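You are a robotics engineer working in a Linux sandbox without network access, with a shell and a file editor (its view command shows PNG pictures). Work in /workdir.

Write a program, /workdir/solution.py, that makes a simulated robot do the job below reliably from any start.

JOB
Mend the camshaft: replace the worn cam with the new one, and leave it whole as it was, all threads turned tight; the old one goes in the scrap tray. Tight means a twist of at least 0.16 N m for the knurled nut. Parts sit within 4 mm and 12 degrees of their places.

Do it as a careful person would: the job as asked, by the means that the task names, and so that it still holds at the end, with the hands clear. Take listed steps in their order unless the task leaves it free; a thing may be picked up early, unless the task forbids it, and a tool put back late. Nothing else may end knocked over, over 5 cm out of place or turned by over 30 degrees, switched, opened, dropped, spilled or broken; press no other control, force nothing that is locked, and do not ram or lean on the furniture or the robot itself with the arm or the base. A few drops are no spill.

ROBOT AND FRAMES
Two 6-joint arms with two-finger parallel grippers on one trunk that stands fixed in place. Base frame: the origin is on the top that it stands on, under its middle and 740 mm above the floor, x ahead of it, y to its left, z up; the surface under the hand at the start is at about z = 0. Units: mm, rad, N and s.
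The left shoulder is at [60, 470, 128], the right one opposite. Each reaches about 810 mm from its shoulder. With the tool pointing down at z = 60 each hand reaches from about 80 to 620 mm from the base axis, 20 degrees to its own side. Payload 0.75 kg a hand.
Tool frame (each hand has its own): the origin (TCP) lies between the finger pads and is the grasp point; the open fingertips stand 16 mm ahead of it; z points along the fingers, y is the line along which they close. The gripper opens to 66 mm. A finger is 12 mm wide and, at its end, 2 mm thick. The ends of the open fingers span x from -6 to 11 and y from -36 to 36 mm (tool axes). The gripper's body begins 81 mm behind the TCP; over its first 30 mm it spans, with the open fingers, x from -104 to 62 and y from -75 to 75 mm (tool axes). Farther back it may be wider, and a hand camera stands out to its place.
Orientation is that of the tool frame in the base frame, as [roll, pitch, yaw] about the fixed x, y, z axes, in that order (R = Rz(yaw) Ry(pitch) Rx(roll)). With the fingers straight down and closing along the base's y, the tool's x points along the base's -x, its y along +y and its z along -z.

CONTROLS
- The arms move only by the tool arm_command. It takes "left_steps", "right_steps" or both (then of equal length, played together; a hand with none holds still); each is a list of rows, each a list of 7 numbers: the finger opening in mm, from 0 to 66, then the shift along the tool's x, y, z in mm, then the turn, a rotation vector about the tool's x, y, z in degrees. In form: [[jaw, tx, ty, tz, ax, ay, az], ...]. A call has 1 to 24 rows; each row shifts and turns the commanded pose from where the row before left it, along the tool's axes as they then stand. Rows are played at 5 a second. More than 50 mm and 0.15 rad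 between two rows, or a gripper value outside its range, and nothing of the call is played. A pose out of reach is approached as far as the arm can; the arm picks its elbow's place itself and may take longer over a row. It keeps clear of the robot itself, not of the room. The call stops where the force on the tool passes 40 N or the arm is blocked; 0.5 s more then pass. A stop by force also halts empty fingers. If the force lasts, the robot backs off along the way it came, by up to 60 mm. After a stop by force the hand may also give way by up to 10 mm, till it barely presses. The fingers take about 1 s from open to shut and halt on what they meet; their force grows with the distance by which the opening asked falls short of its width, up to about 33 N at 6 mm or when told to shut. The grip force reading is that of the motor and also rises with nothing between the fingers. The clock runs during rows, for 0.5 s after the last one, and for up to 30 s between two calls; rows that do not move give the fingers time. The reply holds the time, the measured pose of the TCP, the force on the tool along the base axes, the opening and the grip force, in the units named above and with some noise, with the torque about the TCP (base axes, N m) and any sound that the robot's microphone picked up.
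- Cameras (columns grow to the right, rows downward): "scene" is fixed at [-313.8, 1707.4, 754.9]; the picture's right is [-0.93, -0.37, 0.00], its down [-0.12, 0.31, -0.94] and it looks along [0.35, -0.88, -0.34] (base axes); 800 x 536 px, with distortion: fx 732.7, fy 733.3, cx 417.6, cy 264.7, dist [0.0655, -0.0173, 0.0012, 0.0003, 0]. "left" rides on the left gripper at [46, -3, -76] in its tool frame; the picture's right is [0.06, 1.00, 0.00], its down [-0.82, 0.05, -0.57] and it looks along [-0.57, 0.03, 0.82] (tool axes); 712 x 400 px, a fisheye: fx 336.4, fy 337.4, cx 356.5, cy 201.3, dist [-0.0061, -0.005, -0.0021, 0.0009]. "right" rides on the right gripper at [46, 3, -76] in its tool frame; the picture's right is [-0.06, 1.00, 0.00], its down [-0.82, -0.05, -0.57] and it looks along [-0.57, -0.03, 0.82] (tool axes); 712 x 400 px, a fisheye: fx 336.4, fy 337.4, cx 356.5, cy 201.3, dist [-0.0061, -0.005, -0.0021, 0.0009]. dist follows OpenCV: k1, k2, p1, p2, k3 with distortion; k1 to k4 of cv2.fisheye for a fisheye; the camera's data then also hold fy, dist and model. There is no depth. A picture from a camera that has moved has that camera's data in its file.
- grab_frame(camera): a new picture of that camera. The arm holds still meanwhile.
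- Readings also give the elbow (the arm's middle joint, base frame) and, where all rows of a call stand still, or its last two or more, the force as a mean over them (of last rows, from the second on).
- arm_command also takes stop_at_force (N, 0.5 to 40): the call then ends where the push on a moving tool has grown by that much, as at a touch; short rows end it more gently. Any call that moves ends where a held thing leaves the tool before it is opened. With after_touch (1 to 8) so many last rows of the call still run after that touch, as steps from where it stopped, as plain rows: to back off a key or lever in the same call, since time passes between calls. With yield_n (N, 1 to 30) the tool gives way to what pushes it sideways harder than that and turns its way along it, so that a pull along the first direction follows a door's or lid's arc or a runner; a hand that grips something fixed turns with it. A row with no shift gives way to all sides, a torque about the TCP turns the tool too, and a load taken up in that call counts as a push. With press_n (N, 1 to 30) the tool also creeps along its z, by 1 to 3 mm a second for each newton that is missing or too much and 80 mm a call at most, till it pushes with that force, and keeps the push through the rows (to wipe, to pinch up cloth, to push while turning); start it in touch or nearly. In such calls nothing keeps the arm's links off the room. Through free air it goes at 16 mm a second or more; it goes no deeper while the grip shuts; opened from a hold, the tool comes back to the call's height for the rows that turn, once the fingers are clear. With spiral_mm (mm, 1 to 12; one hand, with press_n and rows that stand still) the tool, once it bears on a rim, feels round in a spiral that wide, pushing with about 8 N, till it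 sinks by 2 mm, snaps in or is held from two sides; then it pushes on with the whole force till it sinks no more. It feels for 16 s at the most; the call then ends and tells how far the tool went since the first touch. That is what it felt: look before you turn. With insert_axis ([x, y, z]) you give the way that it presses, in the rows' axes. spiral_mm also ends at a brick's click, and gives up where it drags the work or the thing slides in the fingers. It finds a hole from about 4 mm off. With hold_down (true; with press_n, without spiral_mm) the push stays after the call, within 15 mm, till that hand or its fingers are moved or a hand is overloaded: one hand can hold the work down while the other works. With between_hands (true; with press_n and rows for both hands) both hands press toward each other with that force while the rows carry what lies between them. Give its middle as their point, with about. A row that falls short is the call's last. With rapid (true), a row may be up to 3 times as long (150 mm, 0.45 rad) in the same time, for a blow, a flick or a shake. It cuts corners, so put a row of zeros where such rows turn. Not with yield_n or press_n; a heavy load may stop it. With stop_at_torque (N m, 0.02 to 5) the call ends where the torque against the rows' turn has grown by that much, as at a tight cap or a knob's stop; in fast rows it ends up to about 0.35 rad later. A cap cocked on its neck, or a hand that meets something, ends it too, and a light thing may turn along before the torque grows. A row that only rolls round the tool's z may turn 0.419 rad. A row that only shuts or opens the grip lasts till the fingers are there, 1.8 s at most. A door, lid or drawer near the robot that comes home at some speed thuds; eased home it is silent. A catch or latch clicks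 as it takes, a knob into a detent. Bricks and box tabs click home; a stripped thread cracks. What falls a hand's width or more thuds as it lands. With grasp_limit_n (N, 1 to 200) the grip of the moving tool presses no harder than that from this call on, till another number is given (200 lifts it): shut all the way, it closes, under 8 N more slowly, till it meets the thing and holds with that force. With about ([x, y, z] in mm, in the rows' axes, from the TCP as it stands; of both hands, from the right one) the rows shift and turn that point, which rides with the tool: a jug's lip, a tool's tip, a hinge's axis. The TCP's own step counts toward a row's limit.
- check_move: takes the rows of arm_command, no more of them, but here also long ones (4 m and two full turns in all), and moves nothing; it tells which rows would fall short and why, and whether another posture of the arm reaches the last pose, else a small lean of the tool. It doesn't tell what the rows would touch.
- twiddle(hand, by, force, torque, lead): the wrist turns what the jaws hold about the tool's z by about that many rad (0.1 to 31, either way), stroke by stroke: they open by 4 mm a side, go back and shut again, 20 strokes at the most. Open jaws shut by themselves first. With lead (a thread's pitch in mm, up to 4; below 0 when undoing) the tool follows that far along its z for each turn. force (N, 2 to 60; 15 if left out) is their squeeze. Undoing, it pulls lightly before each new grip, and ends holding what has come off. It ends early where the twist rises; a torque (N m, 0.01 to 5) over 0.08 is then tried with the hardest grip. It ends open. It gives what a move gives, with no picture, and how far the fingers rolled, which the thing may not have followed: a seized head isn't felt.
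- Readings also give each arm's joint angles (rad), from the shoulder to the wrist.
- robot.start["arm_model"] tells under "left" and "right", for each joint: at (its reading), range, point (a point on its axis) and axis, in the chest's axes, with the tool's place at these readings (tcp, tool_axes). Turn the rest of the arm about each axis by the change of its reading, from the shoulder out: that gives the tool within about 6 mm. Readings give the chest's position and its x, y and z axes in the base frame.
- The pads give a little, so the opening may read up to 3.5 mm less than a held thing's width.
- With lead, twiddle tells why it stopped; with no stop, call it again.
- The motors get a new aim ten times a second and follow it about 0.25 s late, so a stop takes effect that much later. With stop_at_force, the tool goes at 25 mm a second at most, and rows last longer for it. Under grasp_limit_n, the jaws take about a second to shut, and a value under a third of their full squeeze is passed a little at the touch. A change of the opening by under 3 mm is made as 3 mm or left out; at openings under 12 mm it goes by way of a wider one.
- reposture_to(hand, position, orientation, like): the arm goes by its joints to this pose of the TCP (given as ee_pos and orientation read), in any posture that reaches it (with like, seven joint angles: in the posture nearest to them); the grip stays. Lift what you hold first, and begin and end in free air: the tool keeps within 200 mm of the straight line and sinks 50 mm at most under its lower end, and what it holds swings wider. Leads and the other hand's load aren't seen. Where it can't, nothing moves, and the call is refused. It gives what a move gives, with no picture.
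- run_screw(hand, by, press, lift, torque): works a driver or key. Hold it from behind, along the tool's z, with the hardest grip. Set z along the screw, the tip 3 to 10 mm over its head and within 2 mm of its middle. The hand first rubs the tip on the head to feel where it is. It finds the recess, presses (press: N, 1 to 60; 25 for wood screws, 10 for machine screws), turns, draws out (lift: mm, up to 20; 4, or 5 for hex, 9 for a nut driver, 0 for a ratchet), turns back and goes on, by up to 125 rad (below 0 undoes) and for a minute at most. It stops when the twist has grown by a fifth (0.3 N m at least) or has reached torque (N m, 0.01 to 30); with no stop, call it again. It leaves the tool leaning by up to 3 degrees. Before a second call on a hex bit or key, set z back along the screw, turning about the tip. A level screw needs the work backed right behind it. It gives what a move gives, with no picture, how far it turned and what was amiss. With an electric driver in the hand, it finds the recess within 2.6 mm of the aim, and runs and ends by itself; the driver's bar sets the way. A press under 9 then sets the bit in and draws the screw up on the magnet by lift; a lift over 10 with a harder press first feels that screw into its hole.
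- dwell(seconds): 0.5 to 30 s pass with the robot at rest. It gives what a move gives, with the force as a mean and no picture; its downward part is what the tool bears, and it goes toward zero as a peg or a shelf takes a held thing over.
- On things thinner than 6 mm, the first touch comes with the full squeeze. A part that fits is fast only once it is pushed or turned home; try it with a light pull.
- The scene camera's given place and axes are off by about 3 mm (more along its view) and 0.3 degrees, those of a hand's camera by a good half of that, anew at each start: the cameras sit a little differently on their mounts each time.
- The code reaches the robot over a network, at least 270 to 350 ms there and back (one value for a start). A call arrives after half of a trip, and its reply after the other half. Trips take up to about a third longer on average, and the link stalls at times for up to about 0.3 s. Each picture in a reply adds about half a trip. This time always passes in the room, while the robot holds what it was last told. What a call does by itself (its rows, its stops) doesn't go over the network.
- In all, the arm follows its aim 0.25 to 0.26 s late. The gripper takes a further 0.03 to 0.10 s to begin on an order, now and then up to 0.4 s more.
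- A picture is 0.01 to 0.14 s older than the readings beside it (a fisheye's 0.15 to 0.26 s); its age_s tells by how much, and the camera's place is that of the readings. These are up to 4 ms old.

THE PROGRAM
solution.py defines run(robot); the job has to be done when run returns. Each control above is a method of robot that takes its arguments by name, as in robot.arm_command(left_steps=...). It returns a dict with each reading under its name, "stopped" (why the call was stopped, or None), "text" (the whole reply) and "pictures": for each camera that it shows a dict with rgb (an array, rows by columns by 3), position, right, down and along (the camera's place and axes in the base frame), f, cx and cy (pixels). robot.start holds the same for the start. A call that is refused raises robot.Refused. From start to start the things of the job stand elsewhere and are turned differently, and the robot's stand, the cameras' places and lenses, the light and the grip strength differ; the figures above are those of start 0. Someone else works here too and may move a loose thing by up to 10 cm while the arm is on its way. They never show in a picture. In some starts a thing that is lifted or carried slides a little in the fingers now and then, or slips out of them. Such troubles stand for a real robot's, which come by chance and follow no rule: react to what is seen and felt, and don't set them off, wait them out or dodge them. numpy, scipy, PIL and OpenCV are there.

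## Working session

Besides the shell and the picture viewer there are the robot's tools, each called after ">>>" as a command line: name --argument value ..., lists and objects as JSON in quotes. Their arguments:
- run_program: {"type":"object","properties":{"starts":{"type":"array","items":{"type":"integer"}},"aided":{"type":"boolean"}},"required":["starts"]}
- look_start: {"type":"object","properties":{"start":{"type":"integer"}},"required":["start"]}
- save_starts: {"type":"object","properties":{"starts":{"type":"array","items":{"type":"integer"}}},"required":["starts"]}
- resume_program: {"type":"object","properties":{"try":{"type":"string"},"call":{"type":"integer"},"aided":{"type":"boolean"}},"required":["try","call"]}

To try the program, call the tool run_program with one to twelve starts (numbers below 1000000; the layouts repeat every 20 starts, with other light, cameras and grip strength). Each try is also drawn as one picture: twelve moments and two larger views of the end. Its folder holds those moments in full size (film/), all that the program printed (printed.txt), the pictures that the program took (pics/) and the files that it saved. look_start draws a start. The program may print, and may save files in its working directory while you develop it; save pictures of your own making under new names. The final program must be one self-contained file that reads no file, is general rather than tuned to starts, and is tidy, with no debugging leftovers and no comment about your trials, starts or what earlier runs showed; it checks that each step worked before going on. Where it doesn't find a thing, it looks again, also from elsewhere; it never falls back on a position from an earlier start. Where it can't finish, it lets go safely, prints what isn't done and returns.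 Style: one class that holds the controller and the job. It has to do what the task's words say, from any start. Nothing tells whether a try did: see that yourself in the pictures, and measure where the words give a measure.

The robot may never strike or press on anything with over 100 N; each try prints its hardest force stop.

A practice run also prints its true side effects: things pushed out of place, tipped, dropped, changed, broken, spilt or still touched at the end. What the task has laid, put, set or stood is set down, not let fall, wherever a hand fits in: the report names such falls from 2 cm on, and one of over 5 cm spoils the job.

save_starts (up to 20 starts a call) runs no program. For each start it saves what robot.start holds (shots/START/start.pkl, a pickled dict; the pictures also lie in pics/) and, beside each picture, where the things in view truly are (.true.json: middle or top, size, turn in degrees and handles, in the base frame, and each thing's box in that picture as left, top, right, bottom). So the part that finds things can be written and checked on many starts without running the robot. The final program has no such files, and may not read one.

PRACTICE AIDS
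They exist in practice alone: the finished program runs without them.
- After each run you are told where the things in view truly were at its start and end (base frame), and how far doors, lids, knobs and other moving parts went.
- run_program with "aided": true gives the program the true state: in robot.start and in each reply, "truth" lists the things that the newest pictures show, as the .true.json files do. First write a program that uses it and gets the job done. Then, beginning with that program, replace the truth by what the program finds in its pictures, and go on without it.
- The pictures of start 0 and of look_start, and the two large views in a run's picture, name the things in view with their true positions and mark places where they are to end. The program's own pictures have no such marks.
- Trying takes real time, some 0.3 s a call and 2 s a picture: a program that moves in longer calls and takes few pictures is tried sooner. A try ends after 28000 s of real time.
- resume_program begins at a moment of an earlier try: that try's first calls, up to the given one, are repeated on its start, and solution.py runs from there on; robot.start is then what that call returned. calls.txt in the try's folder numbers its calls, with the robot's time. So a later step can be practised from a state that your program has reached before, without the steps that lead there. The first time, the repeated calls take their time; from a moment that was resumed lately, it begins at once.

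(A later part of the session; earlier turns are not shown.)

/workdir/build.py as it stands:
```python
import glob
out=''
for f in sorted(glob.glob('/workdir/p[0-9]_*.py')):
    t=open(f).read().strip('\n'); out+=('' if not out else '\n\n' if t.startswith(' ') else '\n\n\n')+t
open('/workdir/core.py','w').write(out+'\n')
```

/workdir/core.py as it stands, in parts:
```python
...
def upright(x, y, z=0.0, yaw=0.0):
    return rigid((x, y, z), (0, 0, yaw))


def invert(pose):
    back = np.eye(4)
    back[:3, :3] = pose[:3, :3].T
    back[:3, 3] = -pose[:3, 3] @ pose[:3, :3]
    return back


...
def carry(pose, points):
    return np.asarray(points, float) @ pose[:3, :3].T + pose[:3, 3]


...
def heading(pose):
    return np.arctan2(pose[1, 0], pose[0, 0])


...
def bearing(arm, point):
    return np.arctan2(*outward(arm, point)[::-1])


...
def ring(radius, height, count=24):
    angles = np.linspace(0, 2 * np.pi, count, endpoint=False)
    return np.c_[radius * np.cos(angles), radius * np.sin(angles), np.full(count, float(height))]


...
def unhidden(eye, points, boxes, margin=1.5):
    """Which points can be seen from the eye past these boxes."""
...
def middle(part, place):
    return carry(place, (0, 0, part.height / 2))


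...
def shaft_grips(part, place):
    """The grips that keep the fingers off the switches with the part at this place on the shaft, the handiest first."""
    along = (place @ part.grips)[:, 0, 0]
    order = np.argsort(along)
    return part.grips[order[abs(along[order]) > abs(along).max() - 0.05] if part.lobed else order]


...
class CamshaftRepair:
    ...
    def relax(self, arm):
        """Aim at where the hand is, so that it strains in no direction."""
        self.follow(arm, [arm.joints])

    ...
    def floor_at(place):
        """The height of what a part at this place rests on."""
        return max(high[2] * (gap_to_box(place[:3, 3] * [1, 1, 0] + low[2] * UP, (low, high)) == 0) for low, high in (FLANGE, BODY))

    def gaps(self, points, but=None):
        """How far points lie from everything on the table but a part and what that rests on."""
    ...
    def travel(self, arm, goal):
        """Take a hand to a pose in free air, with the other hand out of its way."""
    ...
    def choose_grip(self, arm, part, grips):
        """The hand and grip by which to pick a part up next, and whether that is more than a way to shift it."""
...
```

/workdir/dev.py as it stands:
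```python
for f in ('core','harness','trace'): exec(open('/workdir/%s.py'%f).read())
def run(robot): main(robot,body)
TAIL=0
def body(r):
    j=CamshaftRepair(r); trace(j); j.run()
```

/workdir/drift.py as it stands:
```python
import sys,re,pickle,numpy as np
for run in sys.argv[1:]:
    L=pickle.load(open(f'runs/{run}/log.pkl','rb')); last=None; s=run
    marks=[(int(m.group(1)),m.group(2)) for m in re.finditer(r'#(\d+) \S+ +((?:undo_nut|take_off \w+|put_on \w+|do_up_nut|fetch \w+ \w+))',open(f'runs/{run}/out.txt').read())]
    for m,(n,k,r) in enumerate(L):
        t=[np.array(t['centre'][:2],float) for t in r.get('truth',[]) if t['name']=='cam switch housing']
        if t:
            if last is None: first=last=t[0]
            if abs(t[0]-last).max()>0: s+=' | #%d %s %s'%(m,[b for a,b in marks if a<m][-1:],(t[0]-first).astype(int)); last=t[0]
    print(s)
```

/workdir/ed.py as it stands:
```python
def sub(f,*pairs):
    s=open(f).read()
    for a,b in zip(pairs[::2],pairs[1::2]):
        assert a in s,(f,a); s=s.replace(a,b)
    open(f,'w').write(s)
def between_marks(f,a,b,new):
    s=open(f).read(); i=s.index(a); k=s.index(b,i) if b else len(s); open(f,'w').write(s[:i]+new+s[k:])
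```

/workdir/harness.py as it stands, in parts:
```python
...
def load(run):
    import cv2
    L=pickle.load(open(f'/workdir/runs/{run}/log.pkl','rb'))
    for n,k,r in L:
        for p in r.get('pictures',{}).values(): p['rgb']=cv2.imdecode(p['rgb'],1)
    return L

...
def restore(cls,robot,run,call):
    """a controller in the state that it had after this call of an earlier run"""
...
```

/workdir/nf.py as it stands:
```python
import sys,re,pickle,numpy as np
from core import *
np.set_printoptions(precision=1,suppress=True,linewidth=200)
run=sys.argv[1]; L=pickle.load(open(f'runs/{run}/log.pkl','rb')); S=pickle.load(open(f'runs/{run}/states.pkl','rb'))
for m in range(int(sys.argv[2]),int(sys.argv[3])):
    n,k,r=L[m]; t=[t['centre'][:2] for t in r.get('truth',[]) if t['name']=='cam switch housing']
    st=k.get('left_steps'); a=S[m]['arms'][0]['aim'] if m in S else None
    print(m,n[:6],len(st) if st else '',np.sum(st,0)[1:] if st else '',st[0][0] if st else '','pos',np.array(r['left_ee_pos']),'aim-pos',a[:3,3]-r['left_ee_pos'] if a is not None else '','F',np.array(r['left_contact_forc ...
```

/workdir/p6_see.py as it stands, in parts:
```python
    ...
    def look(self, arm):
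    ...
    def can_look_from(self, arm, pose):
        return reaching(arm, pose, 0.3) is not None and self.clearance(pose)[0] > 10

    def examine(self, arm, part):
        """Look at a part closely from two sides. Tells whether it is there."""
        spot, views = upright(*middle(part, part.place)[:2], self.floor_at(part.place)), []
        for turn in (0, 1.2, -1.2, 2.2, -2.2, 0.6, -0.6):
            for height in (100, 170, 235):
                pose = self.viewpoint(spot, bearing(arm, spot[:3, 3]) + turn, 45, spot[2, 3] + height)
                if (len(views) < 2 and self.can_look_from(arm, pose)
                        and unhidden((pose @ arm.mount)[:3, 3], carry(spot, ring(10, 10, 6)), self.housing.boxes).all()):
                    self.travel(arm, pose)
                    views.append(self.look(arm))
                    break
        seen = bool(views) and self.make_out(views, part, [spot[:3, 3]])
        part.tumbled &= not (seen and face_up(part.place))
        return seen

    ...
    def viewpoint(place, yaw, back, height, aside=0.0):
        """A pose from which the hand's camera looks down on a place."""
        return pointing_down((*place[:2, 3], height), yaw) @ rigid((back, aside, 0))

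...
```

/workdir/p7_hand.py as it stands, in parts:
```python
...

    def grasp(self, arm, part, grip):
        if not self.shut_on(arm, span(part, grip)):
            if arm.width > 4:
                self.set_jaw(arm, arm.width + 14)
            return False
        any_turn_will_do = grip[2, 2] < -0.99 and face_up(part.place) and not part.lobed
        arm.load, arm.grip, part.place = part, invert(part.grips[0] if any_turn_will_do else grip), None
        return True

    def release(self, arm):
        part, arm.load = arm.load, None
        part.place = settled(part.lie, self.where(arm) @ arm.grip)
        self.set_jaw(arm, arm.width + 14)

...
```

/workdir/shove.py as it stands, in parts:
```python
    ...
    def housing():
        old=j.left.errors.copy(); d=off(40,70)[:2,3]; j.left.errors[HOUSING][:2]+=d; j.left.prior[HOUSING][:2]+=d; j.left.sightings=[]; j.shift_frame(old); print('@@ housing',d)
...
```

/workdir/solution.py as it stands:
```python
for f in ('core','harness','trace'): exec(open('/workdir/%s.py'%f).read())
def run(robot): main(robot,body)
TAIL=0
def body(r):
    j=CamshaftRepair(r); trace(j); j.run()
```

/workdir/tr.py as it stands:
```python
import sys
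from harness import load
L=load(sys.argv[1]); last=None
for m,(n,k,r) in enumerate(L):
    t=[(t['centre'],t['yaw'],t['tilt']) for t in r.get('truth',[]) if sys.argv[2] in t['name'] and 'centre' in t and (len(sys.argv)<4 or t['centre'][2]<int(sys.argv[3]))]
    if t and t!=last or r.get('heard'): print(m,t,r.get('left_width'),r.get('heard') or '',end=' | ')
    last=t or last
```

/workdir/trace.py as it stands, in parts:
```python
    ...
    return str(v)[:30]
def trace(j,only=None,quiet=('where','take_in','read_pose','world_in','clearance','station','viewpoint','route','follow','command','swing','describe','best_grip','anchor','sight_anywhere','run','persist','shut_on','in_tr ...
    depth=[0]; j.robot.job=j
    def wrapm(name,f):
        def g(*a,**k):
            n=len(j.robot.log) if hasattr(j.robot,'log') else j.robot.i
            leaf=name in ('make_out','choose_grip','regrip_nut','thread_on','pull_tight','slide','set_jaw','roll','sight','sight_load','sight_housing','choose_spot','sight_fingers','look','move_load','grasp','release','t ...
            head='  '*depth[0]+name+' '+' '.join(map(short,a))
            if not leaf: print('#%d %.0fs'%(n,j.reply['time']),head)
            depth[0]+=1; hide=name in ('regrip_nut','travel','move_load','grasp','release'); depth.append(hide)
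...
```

```bash
cd /workdir; awk '/renew new/{f=1} f{print}' runs/038_start5514/out.txt | cut -c1-210 | head -90; python3 tr.py 038_start5514 'new cam'; echo; grep -B8 -A8 STOP runs/038_start5312/out.txt | grep -v regrip | cut -c1-200 | head -40; python3 drift.py 038_start5918
```

```text
#199 403s renew new cam
#199 403s   mount new cam
#199 403s     fetch left new cam arr
#199       choose_grip left new cam arr ->  right tilt 0 False
#199 403s       pick right new cam (2 -1 17.5 -30)
#199         travel right (-121 -149 96.1 -178) -> None [-1.1 -0.1  0.9][-0.   0.2 -0.1]
#202         sight views new cam (-138 -149 -1.4 -148) 30 -> True  fit 75 0.99 [-1.4 -0.6  1.3][ 0.2 -0.2  5.8](-137 -148 -0.1 -148)
#202         slide right (-140 -149 36.4 -178) 120 -> True [0.9 0.1 0.2][ 0.  0. -0.] F[-1  2  3]
#203         slide right (-140 -149 17.4 -178) 50 -> True [ 0.2 -1.2  0.1][ 0.  -0.   0.2] F[0 2 3]
#204         grasp right new cam (2 -1 17.5 -30) -> False w 0.0
#205         slide right (-140 -149 57.4 -178) -> True [ 0.1 -0.7  0.8][-0.1  0.2 -0.3] F[ 0  2 -4]
#206 419s         find_again right new cam
#206 419s           examine right new cam
#206             travel right (-132 -193 100.0 97) -> None [-0.4  0.2 -0.1][ 0.   0.1 -0.2]
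#211             travel right (-177 -169 170.0 28) -> None [-0.9 -1.1 -0.5][ 0.1  0.  -0. ]
#214             make_out views new cam views -> False -143/0.04/0.11 -139/0.03/0.06 -109/0.06/0.11 -108/0.08/0.08 -122/0.09/0.11
#214 432s           search new cam
#214             travel right (-129 -218 230.0 97) -> None [ 0.1  1.1 -0.2][ 0.  -0.1 -0.1]
#217 439s             sight_tumbled view new cam (-137 -148 0.0 -148) 140
#217               make_out views new cam views -> True 16/0.28/0.45 40/0.32/0.60 23/0.29/0.45 54/0.42/0.52 53/0.41/0.53 at [-183.3 -121.6    4.8] axis [0. 0. 1.]
#217 439s             examine right new cam
#217 439s             examine left new cam
#217 439s             sight_tumbled view new cam (72 -37 0.6 0) 420
#217               make_out views new cam views -> True 10/0.31/0.35 49/0.40/0.52 8/0.28/0.33 53/0.39/0.58 41/0.34/0.57 at [-183.2 -121.7    5.1] axis [0. 0. 1.]
#217 439s             examine right new cam
#217 439s             examine left new cam
#217             travel right (-75 -179 230.0 154) -> None [ 0.1 -0.3 -0.2][-0.1  0.1  0. ]
#219 446s             sight_tumbled view new cam (-137 -148 0.0 -148) 140
#219               make_out views new cam views -> True 67/0.57/0.34 39/0.31/0.62 0/0.23/0.35 24/0.29/0.46 25/0.30/0.47 at [-183.6 -121.1    4.6] axis [0. 0. 1.]
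#219 446s             examine right new cam
#219 446s             examine left new cam
#219 446s             sight_tumbled view new cam (72 -37 0.6 0) 420
#219               make_out views new cam views -> True 11/0.00/0.12 14/0.00/0.14 4/0.00/0.13 16/0.00/0.16 16/0.00/0.16 at [-183.1 -121.3    5.5] axis [0. 0. 1.]
#219 446s             examine right new cam
#219 446s             examine left new cam
#219             travel right (-192 -193 230.0 39) -> None [ 0.7  0.  -0.6][ 0. -0. -0.]
#222 456s             sight_tumbled view new cam (-137 -148 0.0 -148) 140
#222               make_out views new cam views -> True 116/0.73/0.43 0/0.22/0.36 97/0.69/0.42 -22/0.17/0.29 -12/0.18/0.30 at [-182.7 -121.3    4.2] axis [0. 0. 1.]
#222 456s             examine right new cam
#222 456s             examine left new cam
#222 456s             sight_tumbled view new cam (72 -37 0.6 0) 420
#222               make_out views new cam views -> True 12/0.00/0.12 13/0.00/0.13 12/0.00/0.13 15/0.00/0.15 15/0.00/0.15 at [-182.6 -121.3    4.1] axis [0. 0. 1.]
#222 456s             examine right new cam
#222 456s             examine left new cam
#222             travel right (-77 -112 230.0 -149) -> None [0.1 0.5 0.2][-0.2 -0.   0.3]
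#225 467s             sight_tumbled view new cam (-137 -148 0.0 -148) 140
#225               make_out views new cam views -> True -19/0.18/0.36 20/0.26/0.53 -12/0.17/0.35 28/0.32/0.44 18/0.29/0.44 at [-185.9 -122.1    3.8] axis [ 0.  0. -1.]
#225 467s             examine right new cam
#225 467s             examine left new cam
#225 467s             sight_tumbled view new cam (72 -37 0.6 0) 420
#225               make_out views new cam views -> True -3/0.23/0.40 -33/0.14/0.20 -11/0.15/0.40 -14/0.19/0.29 2/0.30/0.29 at [-185.8 -122.2    3.7] axis [0. 0. 1.]
#225 467s             examine right new cam
#225 467s             examine left new cam
#225             travel right (-35 -369 320.1 68) -> None [ 1.6  0.7 -0.8][ 0.2 -0.2  0.3]
#227 476s             sight_tumbled view new cam (-137 -148 0.0 -148) 140
#227               make_out views new cam views -> False 
#227 476s             sight_tumbled view new cam (72 -37 0.6 0) 420
#227               make_out views new cam views -> False -16/0.21/0.30 57/0.45/0.50 -1/0.27/0.27 26/0.35/0.38 18/0.32/0.38
#227             travel right (106 -290 320.1 68) -> None [ 4.7 -1.1 -0.9][-0.1  0.1  0.1]
#229 480s             sight_tumbled view new cam (-137 -148 0.0 -148) 140
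#229               make_out views new cam views -> True 45/0.41/0.46 43/0.37/0.51 55/0.46/0.46 83/0.50/0.67 72/0.45/0.65 at [-185.  -121.9    5. ] axis [0. 0. 1.]
#229 480s             examine right new cam
#229 480s             examine left new cam
#229 480s             sight_tumbled view new cam (72 -37 0.6 0) 420
#229               make_out views new cam views -> True -21/0.20/0.27 8/0.28/0.36 -12/0.20/0.30 3/0.25/0.38 17/0.30/0.38 at [-184.3 -122.5    6. ] axis [0. 0. 1.]
#229 480s             examine right new cam
#229 480s             examine left new cam
#229             travel right (27 -159 310.1 68) -> None [-0.9 -0.9 -1.5][0.1 0.  0.1]
#231 486s             sight_tumbled view new cam (-137 -148 0.0 -148) 140
#231               make_out views new cam views -> True 3/0.28/0.24 -17/0.22/0.26 16/0.33/0.26 -16/0.16/0.23 -8/0.24/0.23 at [-184.5 -122.     4.3] axis [-0.  0. -1.]
#231 486s             examine right new cam
#231 486s             examine left new cam
#231 486s             sight_tumbled view new cam (72 -37 0.6 0) 420
#231               make_out views new cam views -> True 100/0.74/0.45 16/0.29/0.40 81/0.69/0.45 48/0.47/0.41 50/0.49/0.41 at [-184.1 -122.2    5. ] axis [ 0.  0. -1.]
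#231 486s             examine right new cam
#231 486s             examine left new cam
#231             travel right (227 -211 310.1 68) -> None [ 1.7 -0.9 -0. ][-0. -0.  0.]
#233 492s             sight_tumbled view new cam (-137 -148 0.0 -148) 140
#233               make_out views new cam views -> False 21/0.42/0.21 49/0.59/0.38 22/0.44/0.21 54/0.71/0.39 56/0.74/0.39
#233 492s             sight_tumbled view new cam (72 -37 0.6 0) 420
#233               make_out views new cam views -> False 58/0.66/0.43 47/0.54/0.37 53/0.61/0.43 52/0.68/0.38 54/0.71/0.38
#233             travel right (-134 -238 310.1 68) -> None [ 1.   0.3 -0.1][0.2 0.4 0. ]
#235 498s             sight_tumbled view new cam (-137 -148 0.0 -148) 140
#235               make_out views new cam views -> True -27/0.20/0.22 -17/0.21/0.23 -8/0.26/0.21 -15/0.20/0.23 -9/0.26/0.23 at [-182.9 -122.     5.1] axis [0. 0. 1.]
#235 498s             examine right new cam
#235 498s             examine left new cam
#235 498s             sight_tumbled view new cam (72 -37 0.6 0) 420
#235               make_out views new cam views -> True 47/0.51/0.28 64/0.53/0.46 52/0.57/0.28 42/0.42/0.41 22/0.31/0.42 at [-182.9 -122.2    5.5] axis [0. 0. 1.]
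#235 498s             examine right new cam
#235 498s             examine left new cam
0 [([4.0, -112.0, 6.0], -58.0, 0)] 66.0  | 202 [([-41.0, -86.0, 6.0], -57.0, 0)] 58.8  | 
038_start5918 | #369 ['do_up_nut'] [-1  1] | #376 ['do_up_nut'] [-2  2]
```

```bash
cd /workdir; python3 - <<'E'
from ed import *
between_marks('p6_see.py','''        spot, views = upright(*middle(part, part.place)[:2]''','''        seen = bool(views)''','''        spot, views = upright(*middle(part, part.place)[:2], self.floor_at(part.place)), []
        for pose in itertools.islice(self.close_viewpoints(arm, spot), 2):
            self.travel(arm, pose)
            views.append(self.look(arm))
''')
sub('p6_see.py','''    def examine(self, arm, part):''','''    def close_viewpoints(self, arm, spot):
        """For each side from which a spot can be seen, the closest pose to look from."""
        for turn in (0, 1.2, -1.2, 2.2, -2.2, 0.6, -0.6):
            for back, height in ((45, 100), (45, 170), (100, 130), (45, 235), (100, 235)):
                pose = self.viewpoint(spot, bearing(arm, spot[:3, 3]) + turn, back, spot[2, 3] + height)
                eye = (pose @ arm.mount)[:3, 3]
                if self.can_look_from(arm, pose) and unhidden(eye, carry(spot, ring(10, 10, 6)), self.housing.boxes).all():
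                    yield pose
                    break

    def examine(self, arm, part):''')
sub('trace.py',"'pressing',","'pressing','close_viewpoints',")
E
python3 build.py; cat > t16.py <<'E'
import glob,re,sys,pickle
from dbg import *
from harness import load,restore
from multiprocessing import Pool
def job(run):
    L=pickle.load(open(f'runs/{run}/log.pkl','rb')); txt=open(f'runs/{run}/out.txt').read(); out=[]; rng=np.random.default_rng(2)
    class R: start=L[0][2]
    import harness; harness.first_start=lambda run:L[0][2]
    n=0
    for mm in list(re.finditer(r'#(\d+) \S+ +fetch (left|right) (\w+ \w+)',txt))[:2]+list(re.finditer(r'#(\d+) \S+ +fetch (left) (green cam|lower spacer)',txt)):
        j=restore(CamshaftRepair,R,run,int(mm.group(1))); part=next(t for t in j.things if getattr(t,'name',0)==mm.group(3)); old=part.place; arm=getattr(j,mm.group(2))
        for k in range(12 if part is j.new else 4):
            a=rng.uniform(0,6.3); d=rng.uniform(30,100); part.place=upright(d*np.cos(a),d*np.sin(a))@old
            if j.gaps(carry(part.place,part.hull[::6]),part).min()<5 or j.floor_at(part.place): continue
            n+=1; spot=upright(*part.place[:2,3]); res=''
            try:
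                hand,grip,wanted=j.choose_grip(arm,part,shaft_grips(part,part.seat) if arm is j.left else part.grips)
                if (part.place@grip)[2,2]>-0.99 and not list(j.close_viewpoints(hand,spot)): res='no view for pick'
            except Stuck as e: res='no grip'
            if not any(list(j.close_viewpoints(h,spot)) for h in (j.left,j.right)): res+=' no view'
            if res: out.append('%s %s %s yaw %.0f: %s (housing frame %s)'%(run,part.name,carry(invert(j.stand.place),part.place[:3,3])[:2].round(),np.degrees(heading(part.place)),res,part.place[:2,3].round()))
    return out,n
runs=[r.split('/')[1] for r in sorted(glob.glob('runs/03[78]_*/log.pkl'))]
N=0
with Pool(2) as P:
    for o,n in P.imap(job,runs):
        N+=n
        if o: print('\n'.join(o))
print(N)
E
time python3 t16.py
```

```text
037_start4807 new cam [421.  48.] yaw -180: no grip (housing frame [125. -36.])
038_start5312 new cam [ 81. -26.] yaw -101: no grip (housing frame [-117. -118.])
038_start5817 new cam [73. -6.] yaw -88: no grip (housing frame [-221.  -97.])
438
real	0m49.481s
user	1m32.148s
sys	0m0.460s
```

```bash
cd /workdir; cat > stops.py <<'E'
import sys,pickle
for run in sys.argv[1:]:
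    L=pickle.load(open(f'runs/{run}/log.pkl','rb'))
    for m,(n,k,r) in enumerate(L):
        if r.get('stopped') and 'stop_at_torque' not in k: print(run,m,n,str(r['stopped'])[:150],[a for a in k if not a.endswith('steps')])
E
python3 stops.py 038_start5312; grep -n "force\|stop" runs/038_start5312/calls.txt | head; python3 nf.py 038_start5918 362 398
```

```text
038_start5312 217 arm_command stopped in row 1 (left hand): the force on the tool passed its limit at 40 N (the readings are from after the stop); the commanded pose is now the mea []
362 arm_co 24 [  0.6  -8.3   0.9   0.    0.  191.8] 0.0 pos [194.8  86.4 178.6] aim-pos [-1.8 -0.   8. ] F [ 2.5 -2.6 -1.3] T 0.06 [[207.0, 90.0]] 
363 arm_co 16 [  0.4  -5.6   0.6   0.    0.  127.9] 0.0 pos [193.6  91.  178. ] aim-pos [-1.5 -0.2  7.9] F [ 4.2 -7.9  2. ] T 0.03 [[207.0, 90.0]] 
364 arm_co 1 [0. 0. 0. 0. 0. 0.] 48.0 pos [193.1  90.9 178. ] aim-pos [-1.  -0.1  7.9] F [ 2.9 -6.9  1.2] T 0.02 [[207.0, 90.0]] 
365 arm_co 14 [   0.     0.     0.     0.     0.  -320.1] 48.0 pos [192.   91.  177.8] aim-pos [ 0.1 -0.2  8.1] F [ 0.9 -3.3 -0.2] T -0.01 [[207.0, 90.0]] 
366 arm_co 3 [ 0.6 -4.5  2.5 -0.1 -0.4  0.3] 48.0 pos [193.9  91.9 177.9] aim-pos [ 2.7 -1.9  5.6] F [-1.9  3.4 -2.9] T 0.03 [[207.0, 90.0]] 
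367 arm_co 1 [-1.3  3.3 -3.5  0.2  0.3 -0.3] 48.0 pos [194.   91.8 178.5] aim-pos [-0.7 -0.4  8.4] F [ 2.4 -4.2  1. ] T 0.0 [[207.0, 90.0]] 
368 arm_co 1 [0. 0. 0. 0. 0. 0.] 0.0 pos [195.3  92.5 178.7] aim-pos [-2.  -1.1  8.2] F [ 2.2 -3.9 -0.6] T -0.04 [[207.0, 90.0]] 
369 arm_co 24 [  0.6  -8.4   0.9   0.    0.  192.1] 0.0 pos [194.2  87.  178.7] aim-pos [-1.5 -0.5  7.4] F [ 0.5 -0.6 -4.6] T 0.03 [[206.0, 91.0]] 
370 arm_co 16 [  0.4  -5.6   0.6   0.    0.  128.1] 0.0 pos [193.1  91.9 178.2] aim-pos [-1.4 -1.   7.2] F [ 2.5 -7.1  2.1] T 0.04 [[206.0, 91.0]] 
371 arm_co 1 [0. 0. 0. 0. 0. 0.] 48.0 pos [191.5  90.9 177.9] aim-pos [ 0.2 -0.   7.5] F [ 3.3 -8.   1.8] T 0.02 [[206.0, 91.0]] 
372 arm_co 14 [   0.    0.    0.    0.    0. -320.] 48.0 pos [191.   90.7 178. ] aim-pos [0.7 0.2 7.4] F [-0.2 -1.4 -1.3] T -0.01 [[206.0, 91.0]] 
373 arm_co 3 [ 0.3 -4.5  4.9 -0.3 -0.4  0.6] 48.0 pos [194.5  92.1 178.4] aim-pos [ 1.9 -1.8  2.2] F [-2.3  5.7 -2.2] T 0.0 [[206.0, 91.0]] 
374 arm_co 1 [-1.2  2.4 -6.8  0.2  0.4 -0.1] 48.0 pos [194.3  92.6 178.5] aim-pos [-0.4 -1.   8.9] F [ 0.9 -0.2 -3.2] T -0.03 [[206.0, 91.0]] 
375 arm_co 1 [0. 0. 0. 0. 0. 0.] 0.0 pos [195.1  93.4 178.6] aim-pos [-1.2 -1.8  8.8] F [ 1.6  0.9 -0.8] T -0.03 [[206.0, 91.0]] 
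376 arm_co 24 [  0.6  -8.3   0.9   0.    0.  191.6] 0.0 pos [193.1  86.3 178.5] aim-pos [0.1 0.4 8.1] F [ 0.6 -4.1 -1.1] T 0.02 [[205.0, 92.0]] 
377 arm_co 16 [  0.4  -5.6   0.6   0.    0.  127.7] 0.0 pos [190.7  94.6 178.3] aim-pos [ 1.6 -3.5  7.6] F [-0.8  1.1  0.8] T 0.1 [[205.0, 92.0]] 
378 arm_co 1 [0. 0. 0. 0. 0. 0.] 48.0 pos [191.4  92.  178.4] aim-pos [ 0.9 -0.9  7.5] F [ 1.6 -5.9  0.4] T -0.01 [[205.0, 92.0]] 
379 arm_co 14 [   0.     0.     0.     0.     0.  -320.1] 48.0 pos [191.4  92.  179.1] aim-pos [ 0.9 -0.9  6.8] F [ 1.2 -3.7 -1.5] T 0.02 [[205.0, 92.0]] 
380 arm_co 4 [-0.8 -3.5  6.5 -0.2 -0.6  0.5] 48.0 pos [194.9  92.  178.7] aim-pos [ 1.  -0.3  0.7] F [ 1.9 -4.3  2.1] T -0.02 [[205.0, 92.0]] 
381 arm_co 1 [ 0.6  1.3 -8.3  0.3  0.5 -0.2] 48.0 pos [194.3  93.4 179.8] aim-pos [ 0.1 -2.2  7.9] F [-0.2 -0.3 -3.9] T -0.03 [[205.0, 92.0]] 
382 arm_co 1 [0. 0. 0. 0. 0. 0.] 0.0 pos [193.8  93.2 180. ] aim-pos [ 0.6 -2.   7.7] F [ 0.8 -3.3 -0.3] T -0.01 [[205.0, 92.0]] 
383 arm_co 24 [  0.6  -8.3   0.9   0.    0.  191.9] 0.0 pos [194.4  93.1 180. ] aim-pos [-0.5 -0.7  9. ] F [0.5 0.8 0.3] T -0.19 [[205.0, 92.0]] S
384 repost    pos [194.4  93.1 180. ] aim-pos [-0.5 -0.7  9. ] F [ 1.7 -5.1  0.6] T 0.02 [[205.0, 92.0]] 
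385 arm_co 1 [ 0.  -0.1  0.   0.   0.   2.9] 0.0 pos [194.5  93.1 180. ] aim-pos [-0.5 -0.8  9. ] F [ 2.1 -5.3 -0.3] T 0.26 [[205.0, 92.0]] 
386 arm_co 1 [ 0.  -0.1  0.   0.   0.   2.9] 0.0 pos [194.6  93.1 180. ] aim-pos [-0.5 -0.8  9. ] F [ 1.5 -5.5  0.2] T 0.26 [[205.0, 92.0]] 
387 arm_co 1 [ 0.  -0.1  0.   0.   0.   2.9] 0.0 pos [194.6  93.1 180. ] aim-pos [-0.4 -0.9  9. ] F [ 1.6 -5.7  0.4] T 0.36 [[205.0, 92.0]] 
388 arm_co 1 [0. 0. 0. 0. 0. 0.] 48.0 pos [194.6  93.1 180. ] aim-pos [-0.4 -0.9  9. ] F [ 1.5 -4.3  0.6] T -0.01 [[205.0, 92.0]] 
389 arm_co 2 [  0.    0.    0.    0.    0.  -27.3] 48.0 pos [194.9  92.6 180. ] aim-pos [-0.7 -0.4  9. ] F [ 0.4 -1.5 -0.9] T -0.01 [[205.0, 92.0]] 
390 arm_co 3 [ 1.2 -1.4 10.3 -0.4 -0.   0.3] 48.0 pos [194.6  91.7 175.2] aim-pos [ 1.2 -0.9  3.6] F [ 1.3 -2.   3.2] T 0.05 [[205.0, 92.0]] 
391 arm_co 1 [-0.1  1.7 -5.5  0.4  0.7 -0. ] 48.0 pos [194.5  91.9 175. ] aim-pos [-0.5 -0.8  9.2] F [ 1.8 -4.7  0.8] T 0.0 [[205.0, 92.0]] 
392 arm_co 1 [0. 0. 0. 0. 0. 0.] 0.0 pos [194.1  91.9 175. ] aim-pos [-0.1 -0.8  9.2] F [ 2.8 -5.8 -0.6] T -0.02 [[205.0, 92.0]] 
393 arm_co 1 [ 0.  -0.1  0.   0.   0.   2.9] 0.0 pos [194.1  91.9 175. ] aim-pos [ 0.1 -0.8  9.2] F [ 1.8 -4.6  1. ] T 0.35 [[205.0, 92.0]] 
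394 arm_co 1 [0. 0. 0. 0. 0. 0.] 66.0 pos [194.1  91.9 175. ] aim-pos [ 0.1 -0.8  9.2] F [ 0.7 -2.   0. ] T 0.0 [[205.0, 92.0]] 
395 arm_co 4 [ -0.2  -0.1 -37.6   0.3   0.8  -0.5] 66.0 pos [193.5  92.6 206.3] aim-pos [-0.3 -0.2 15.5] F [-0.6 -1.5 -3.7] T 0.03 [[205.0, 92.0]] 
396 arm_co 1 [0. 0. 0. 0. 0. 0.] 66.0 pos [193.5  92.5 206.8] aim-pos [-0.3 -0.1 15. ] F [ 1.1 -1.1 -4.9] T 0.03 [[205.0, 92.0]] 
397 arm_co 4 [  2.   -1.  -33.5  -0.5  -1.3  -0.1] 66.0 pos [193.4  93.  248.8] aim-pos [-0.3 -1.6  6.5] F [-1.9  7.6 -4.3] T 0.02 [[205.0, 92.0]] 
```

```bash
cd /workdir; grep -E '^#(20[5-9]|21[0-9]|22[0-9]) ' runs/038_start5312/out.txt | cut -c1-200; python3 nf.py 038_start5312 212 222
```

```text
#205           sight_load view -> None [ 1.1  0.1 17.3][-0.  -0.2 32.5] fit 58 0.72 [1.3 0.4 0.2][ 0.1 -0.2 -2.5]
#205         sight_housing view -> True  fit 70 0.92 [ 0.2 -0.2  0.2][-0.  -0.   0.2]
#205       move_load left (0 0 101.4 -60) 175.4 -> 2.8 [0.1 0.3 2.8][ 0.2 -0.  -0.1] F[ 1 -3  3]
#206         move_load left (0 0 101.4 -60) 161.4 25 -> -2.3 [-0.3  0.4 -2.3][0.2 0.3 0.2] F[0 0 1]
#206       thread_on (0 0 101.4 -60) 171.4 -> True q6 0.74 T -0.02 (1 -0 176.4 -27)
#207         move_load left (0 0 101.4 -60) 146.0 25 -> 1.0 [0.3 0.3 1. ][-0.1 -0.2  0.1] F[ 0 -1  3]
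#207       thread_on (0 0 101.4 -60) 156.0 -> True q6 0.74 T -0.01 (1 -1 164.3 -27)
#208       move_load left (0 0 101.4 -60) 100.4 40 -> 0.6 [0.3 0.9 0.6][0.2 0.1 0.1] F[2 1 7]
#209       release left -> None 
#210 423s       leave_shaft 
#210         slide left (2 -1 206.0 -27) 100 -> True [ 0.6 -0.4 -3.1][-0.  -0.  -0.1] F[ 0 -1 -3]
#211 426s     locate new cam
#211 426s       sight_on_shaft new cam
#211 426s         face_shaft (-25 0 210.0 0)
#211           travel left (-25 0 210.0 0) -> None [ 0.9 -0.2 -0.8][ 0.1 -0.2  0.1]
#213           sight_housing view -> True  fit 118 0.81 [-0.2  0.3  0. ][-0.1 -0.1 -0.2]
#213         sight views new cam (0 0 101.4 -60) 0 -> True  fit 44 0.90 [-0.1 -0.6 -0.3][-0.1  0.1  1.1](-1 -0 101.1 -59)
#213 428s mount lower spacer
#213 428s   fetch left lower spacer arr
#213     choose_grip left lower spacer arr ->  left tilt 0 True
#213 428s     pick left lower spacer (-1 2 17.5 120)
#213       travel left (-217 197 97.2 -60) -> None [-0.2  2.2 -0.8][ 0.2  0.  -0.2]
#215       sight views lower spacer (-208 181 -0.3 -180) 30 -> True  fit 85 0.94 [-0.5  3.2 -3.2][ 0.1 -0.1  0. ](-207 182 -3.5 -180)
#215       slide left (-206 179 32.0 -60) 120 -> True [-0.8  1.9 -1.1][ 0.1 -0.2 -0.1] F[-1 -1  3]
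#216       slide left (-206 179 14.0 -60) 50 -> True [ 0.   1.5 -0.9][ 0.3  0.  -0.2] F[ 1  0 10]
#217       grasp left lower spacer (-1 2 17.5 120) -> True w 32.9
#219       slide left (-206 179 54.0 -60) -> True [ 0.4 -2.8 -1.5][ 0.  -0.2 -0.3] F[ 0  0 -6]
#220 440s   put_on lower spacer
#220 440s     face_shaft (2 0 202.5 0)
#220       travel left (2 0 202.5 0) -> None [ 0.7 -1.2 -0.4][-0.   0.1 -0.3]
#224         sight_load view -> None [-0.  -0.  19.2][ 0.  -4.6  0.2] fit 58 0.64 [ 2.5 -0.  -1.7][-0.  -4.6 -0.2]
#224       sight_housing view -> True  fit 81 0.80 [ 0.  -0.5  0.4][-0.1  0.  -0.1]
#224     move_load left (0 0 112.2 0) 175.4 -> -3.4 [-1.4  0.7 -3.4][0.8 0.1 0.3] F[0 1 0]
#225       move_load left (0 0 112.2 0) 161.4 25 -> -0.3 [ 0.3 -0.5 -0.3][ 0.  -0.1  0.2] F[ 2 -5  2]
#225     thread_on (0 0 112.2 0) 171.4 -> True q6 1.18 T -0.01 (2 -0 180.2 0)
#226       move_load left (0 0 112.2 0) 146.0 25 -> -1.6 [ 1.6  0.2 -1.6][-0.2 -0.1  0.4] F[0 0 3]
#226     thread_on (0 0 112.2 0) 156.0 -> True q6 1.17 T 0.0 (3 0 163.5 1)
#227     move_load left (0 0 112.2 0) 111.2 40 -> -0.2 [ 1.7  0.2 -0.2][-0.1 -0.2  0.5] F[0 2 5]
#228     release left -> None 
#229 457s     leave_shaft 
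#229       slide left (3 0 206.0 1) 100 -> True [ 0.8 -0.5  0.2][ 0.  -0.  -0.7] F[ 1 -1 -5]Traceback (most recent call last):
  File "/workdir/nf.py", line 8, in <module>
    print(m,n[:6],len(st) if st else '',np.sum(st,0)[1:] if st else '',st[0][0] if st else '','pos',np.array(r['left_ee_pos']),'aim-pos',a[:3,3]-r['left_ee_pos'] if a is not None else '','F',np.array(r['left_contact_force']),'T',r['left_torque'][2],t,'S' if r['stopped'] else '')
                                                                                                             ~^^^^^^^^^^^^^^^
KeyError: 'left_ee_pos'
```

```bash
cd /workdir; python3 - <<'E'
from ed import *
sub('p7_hand.py','''    def grasp(self, arm, part, grip):
''','''    def grasp(self, arm, part, grip):
        self.relax(arm)
''','''    def release(self, arm):
''','''    def release(self, arm):
        self.relax(arm)
''')
E
python3 build.py; cp dev.py solution.py
```

```text
(no output)
```

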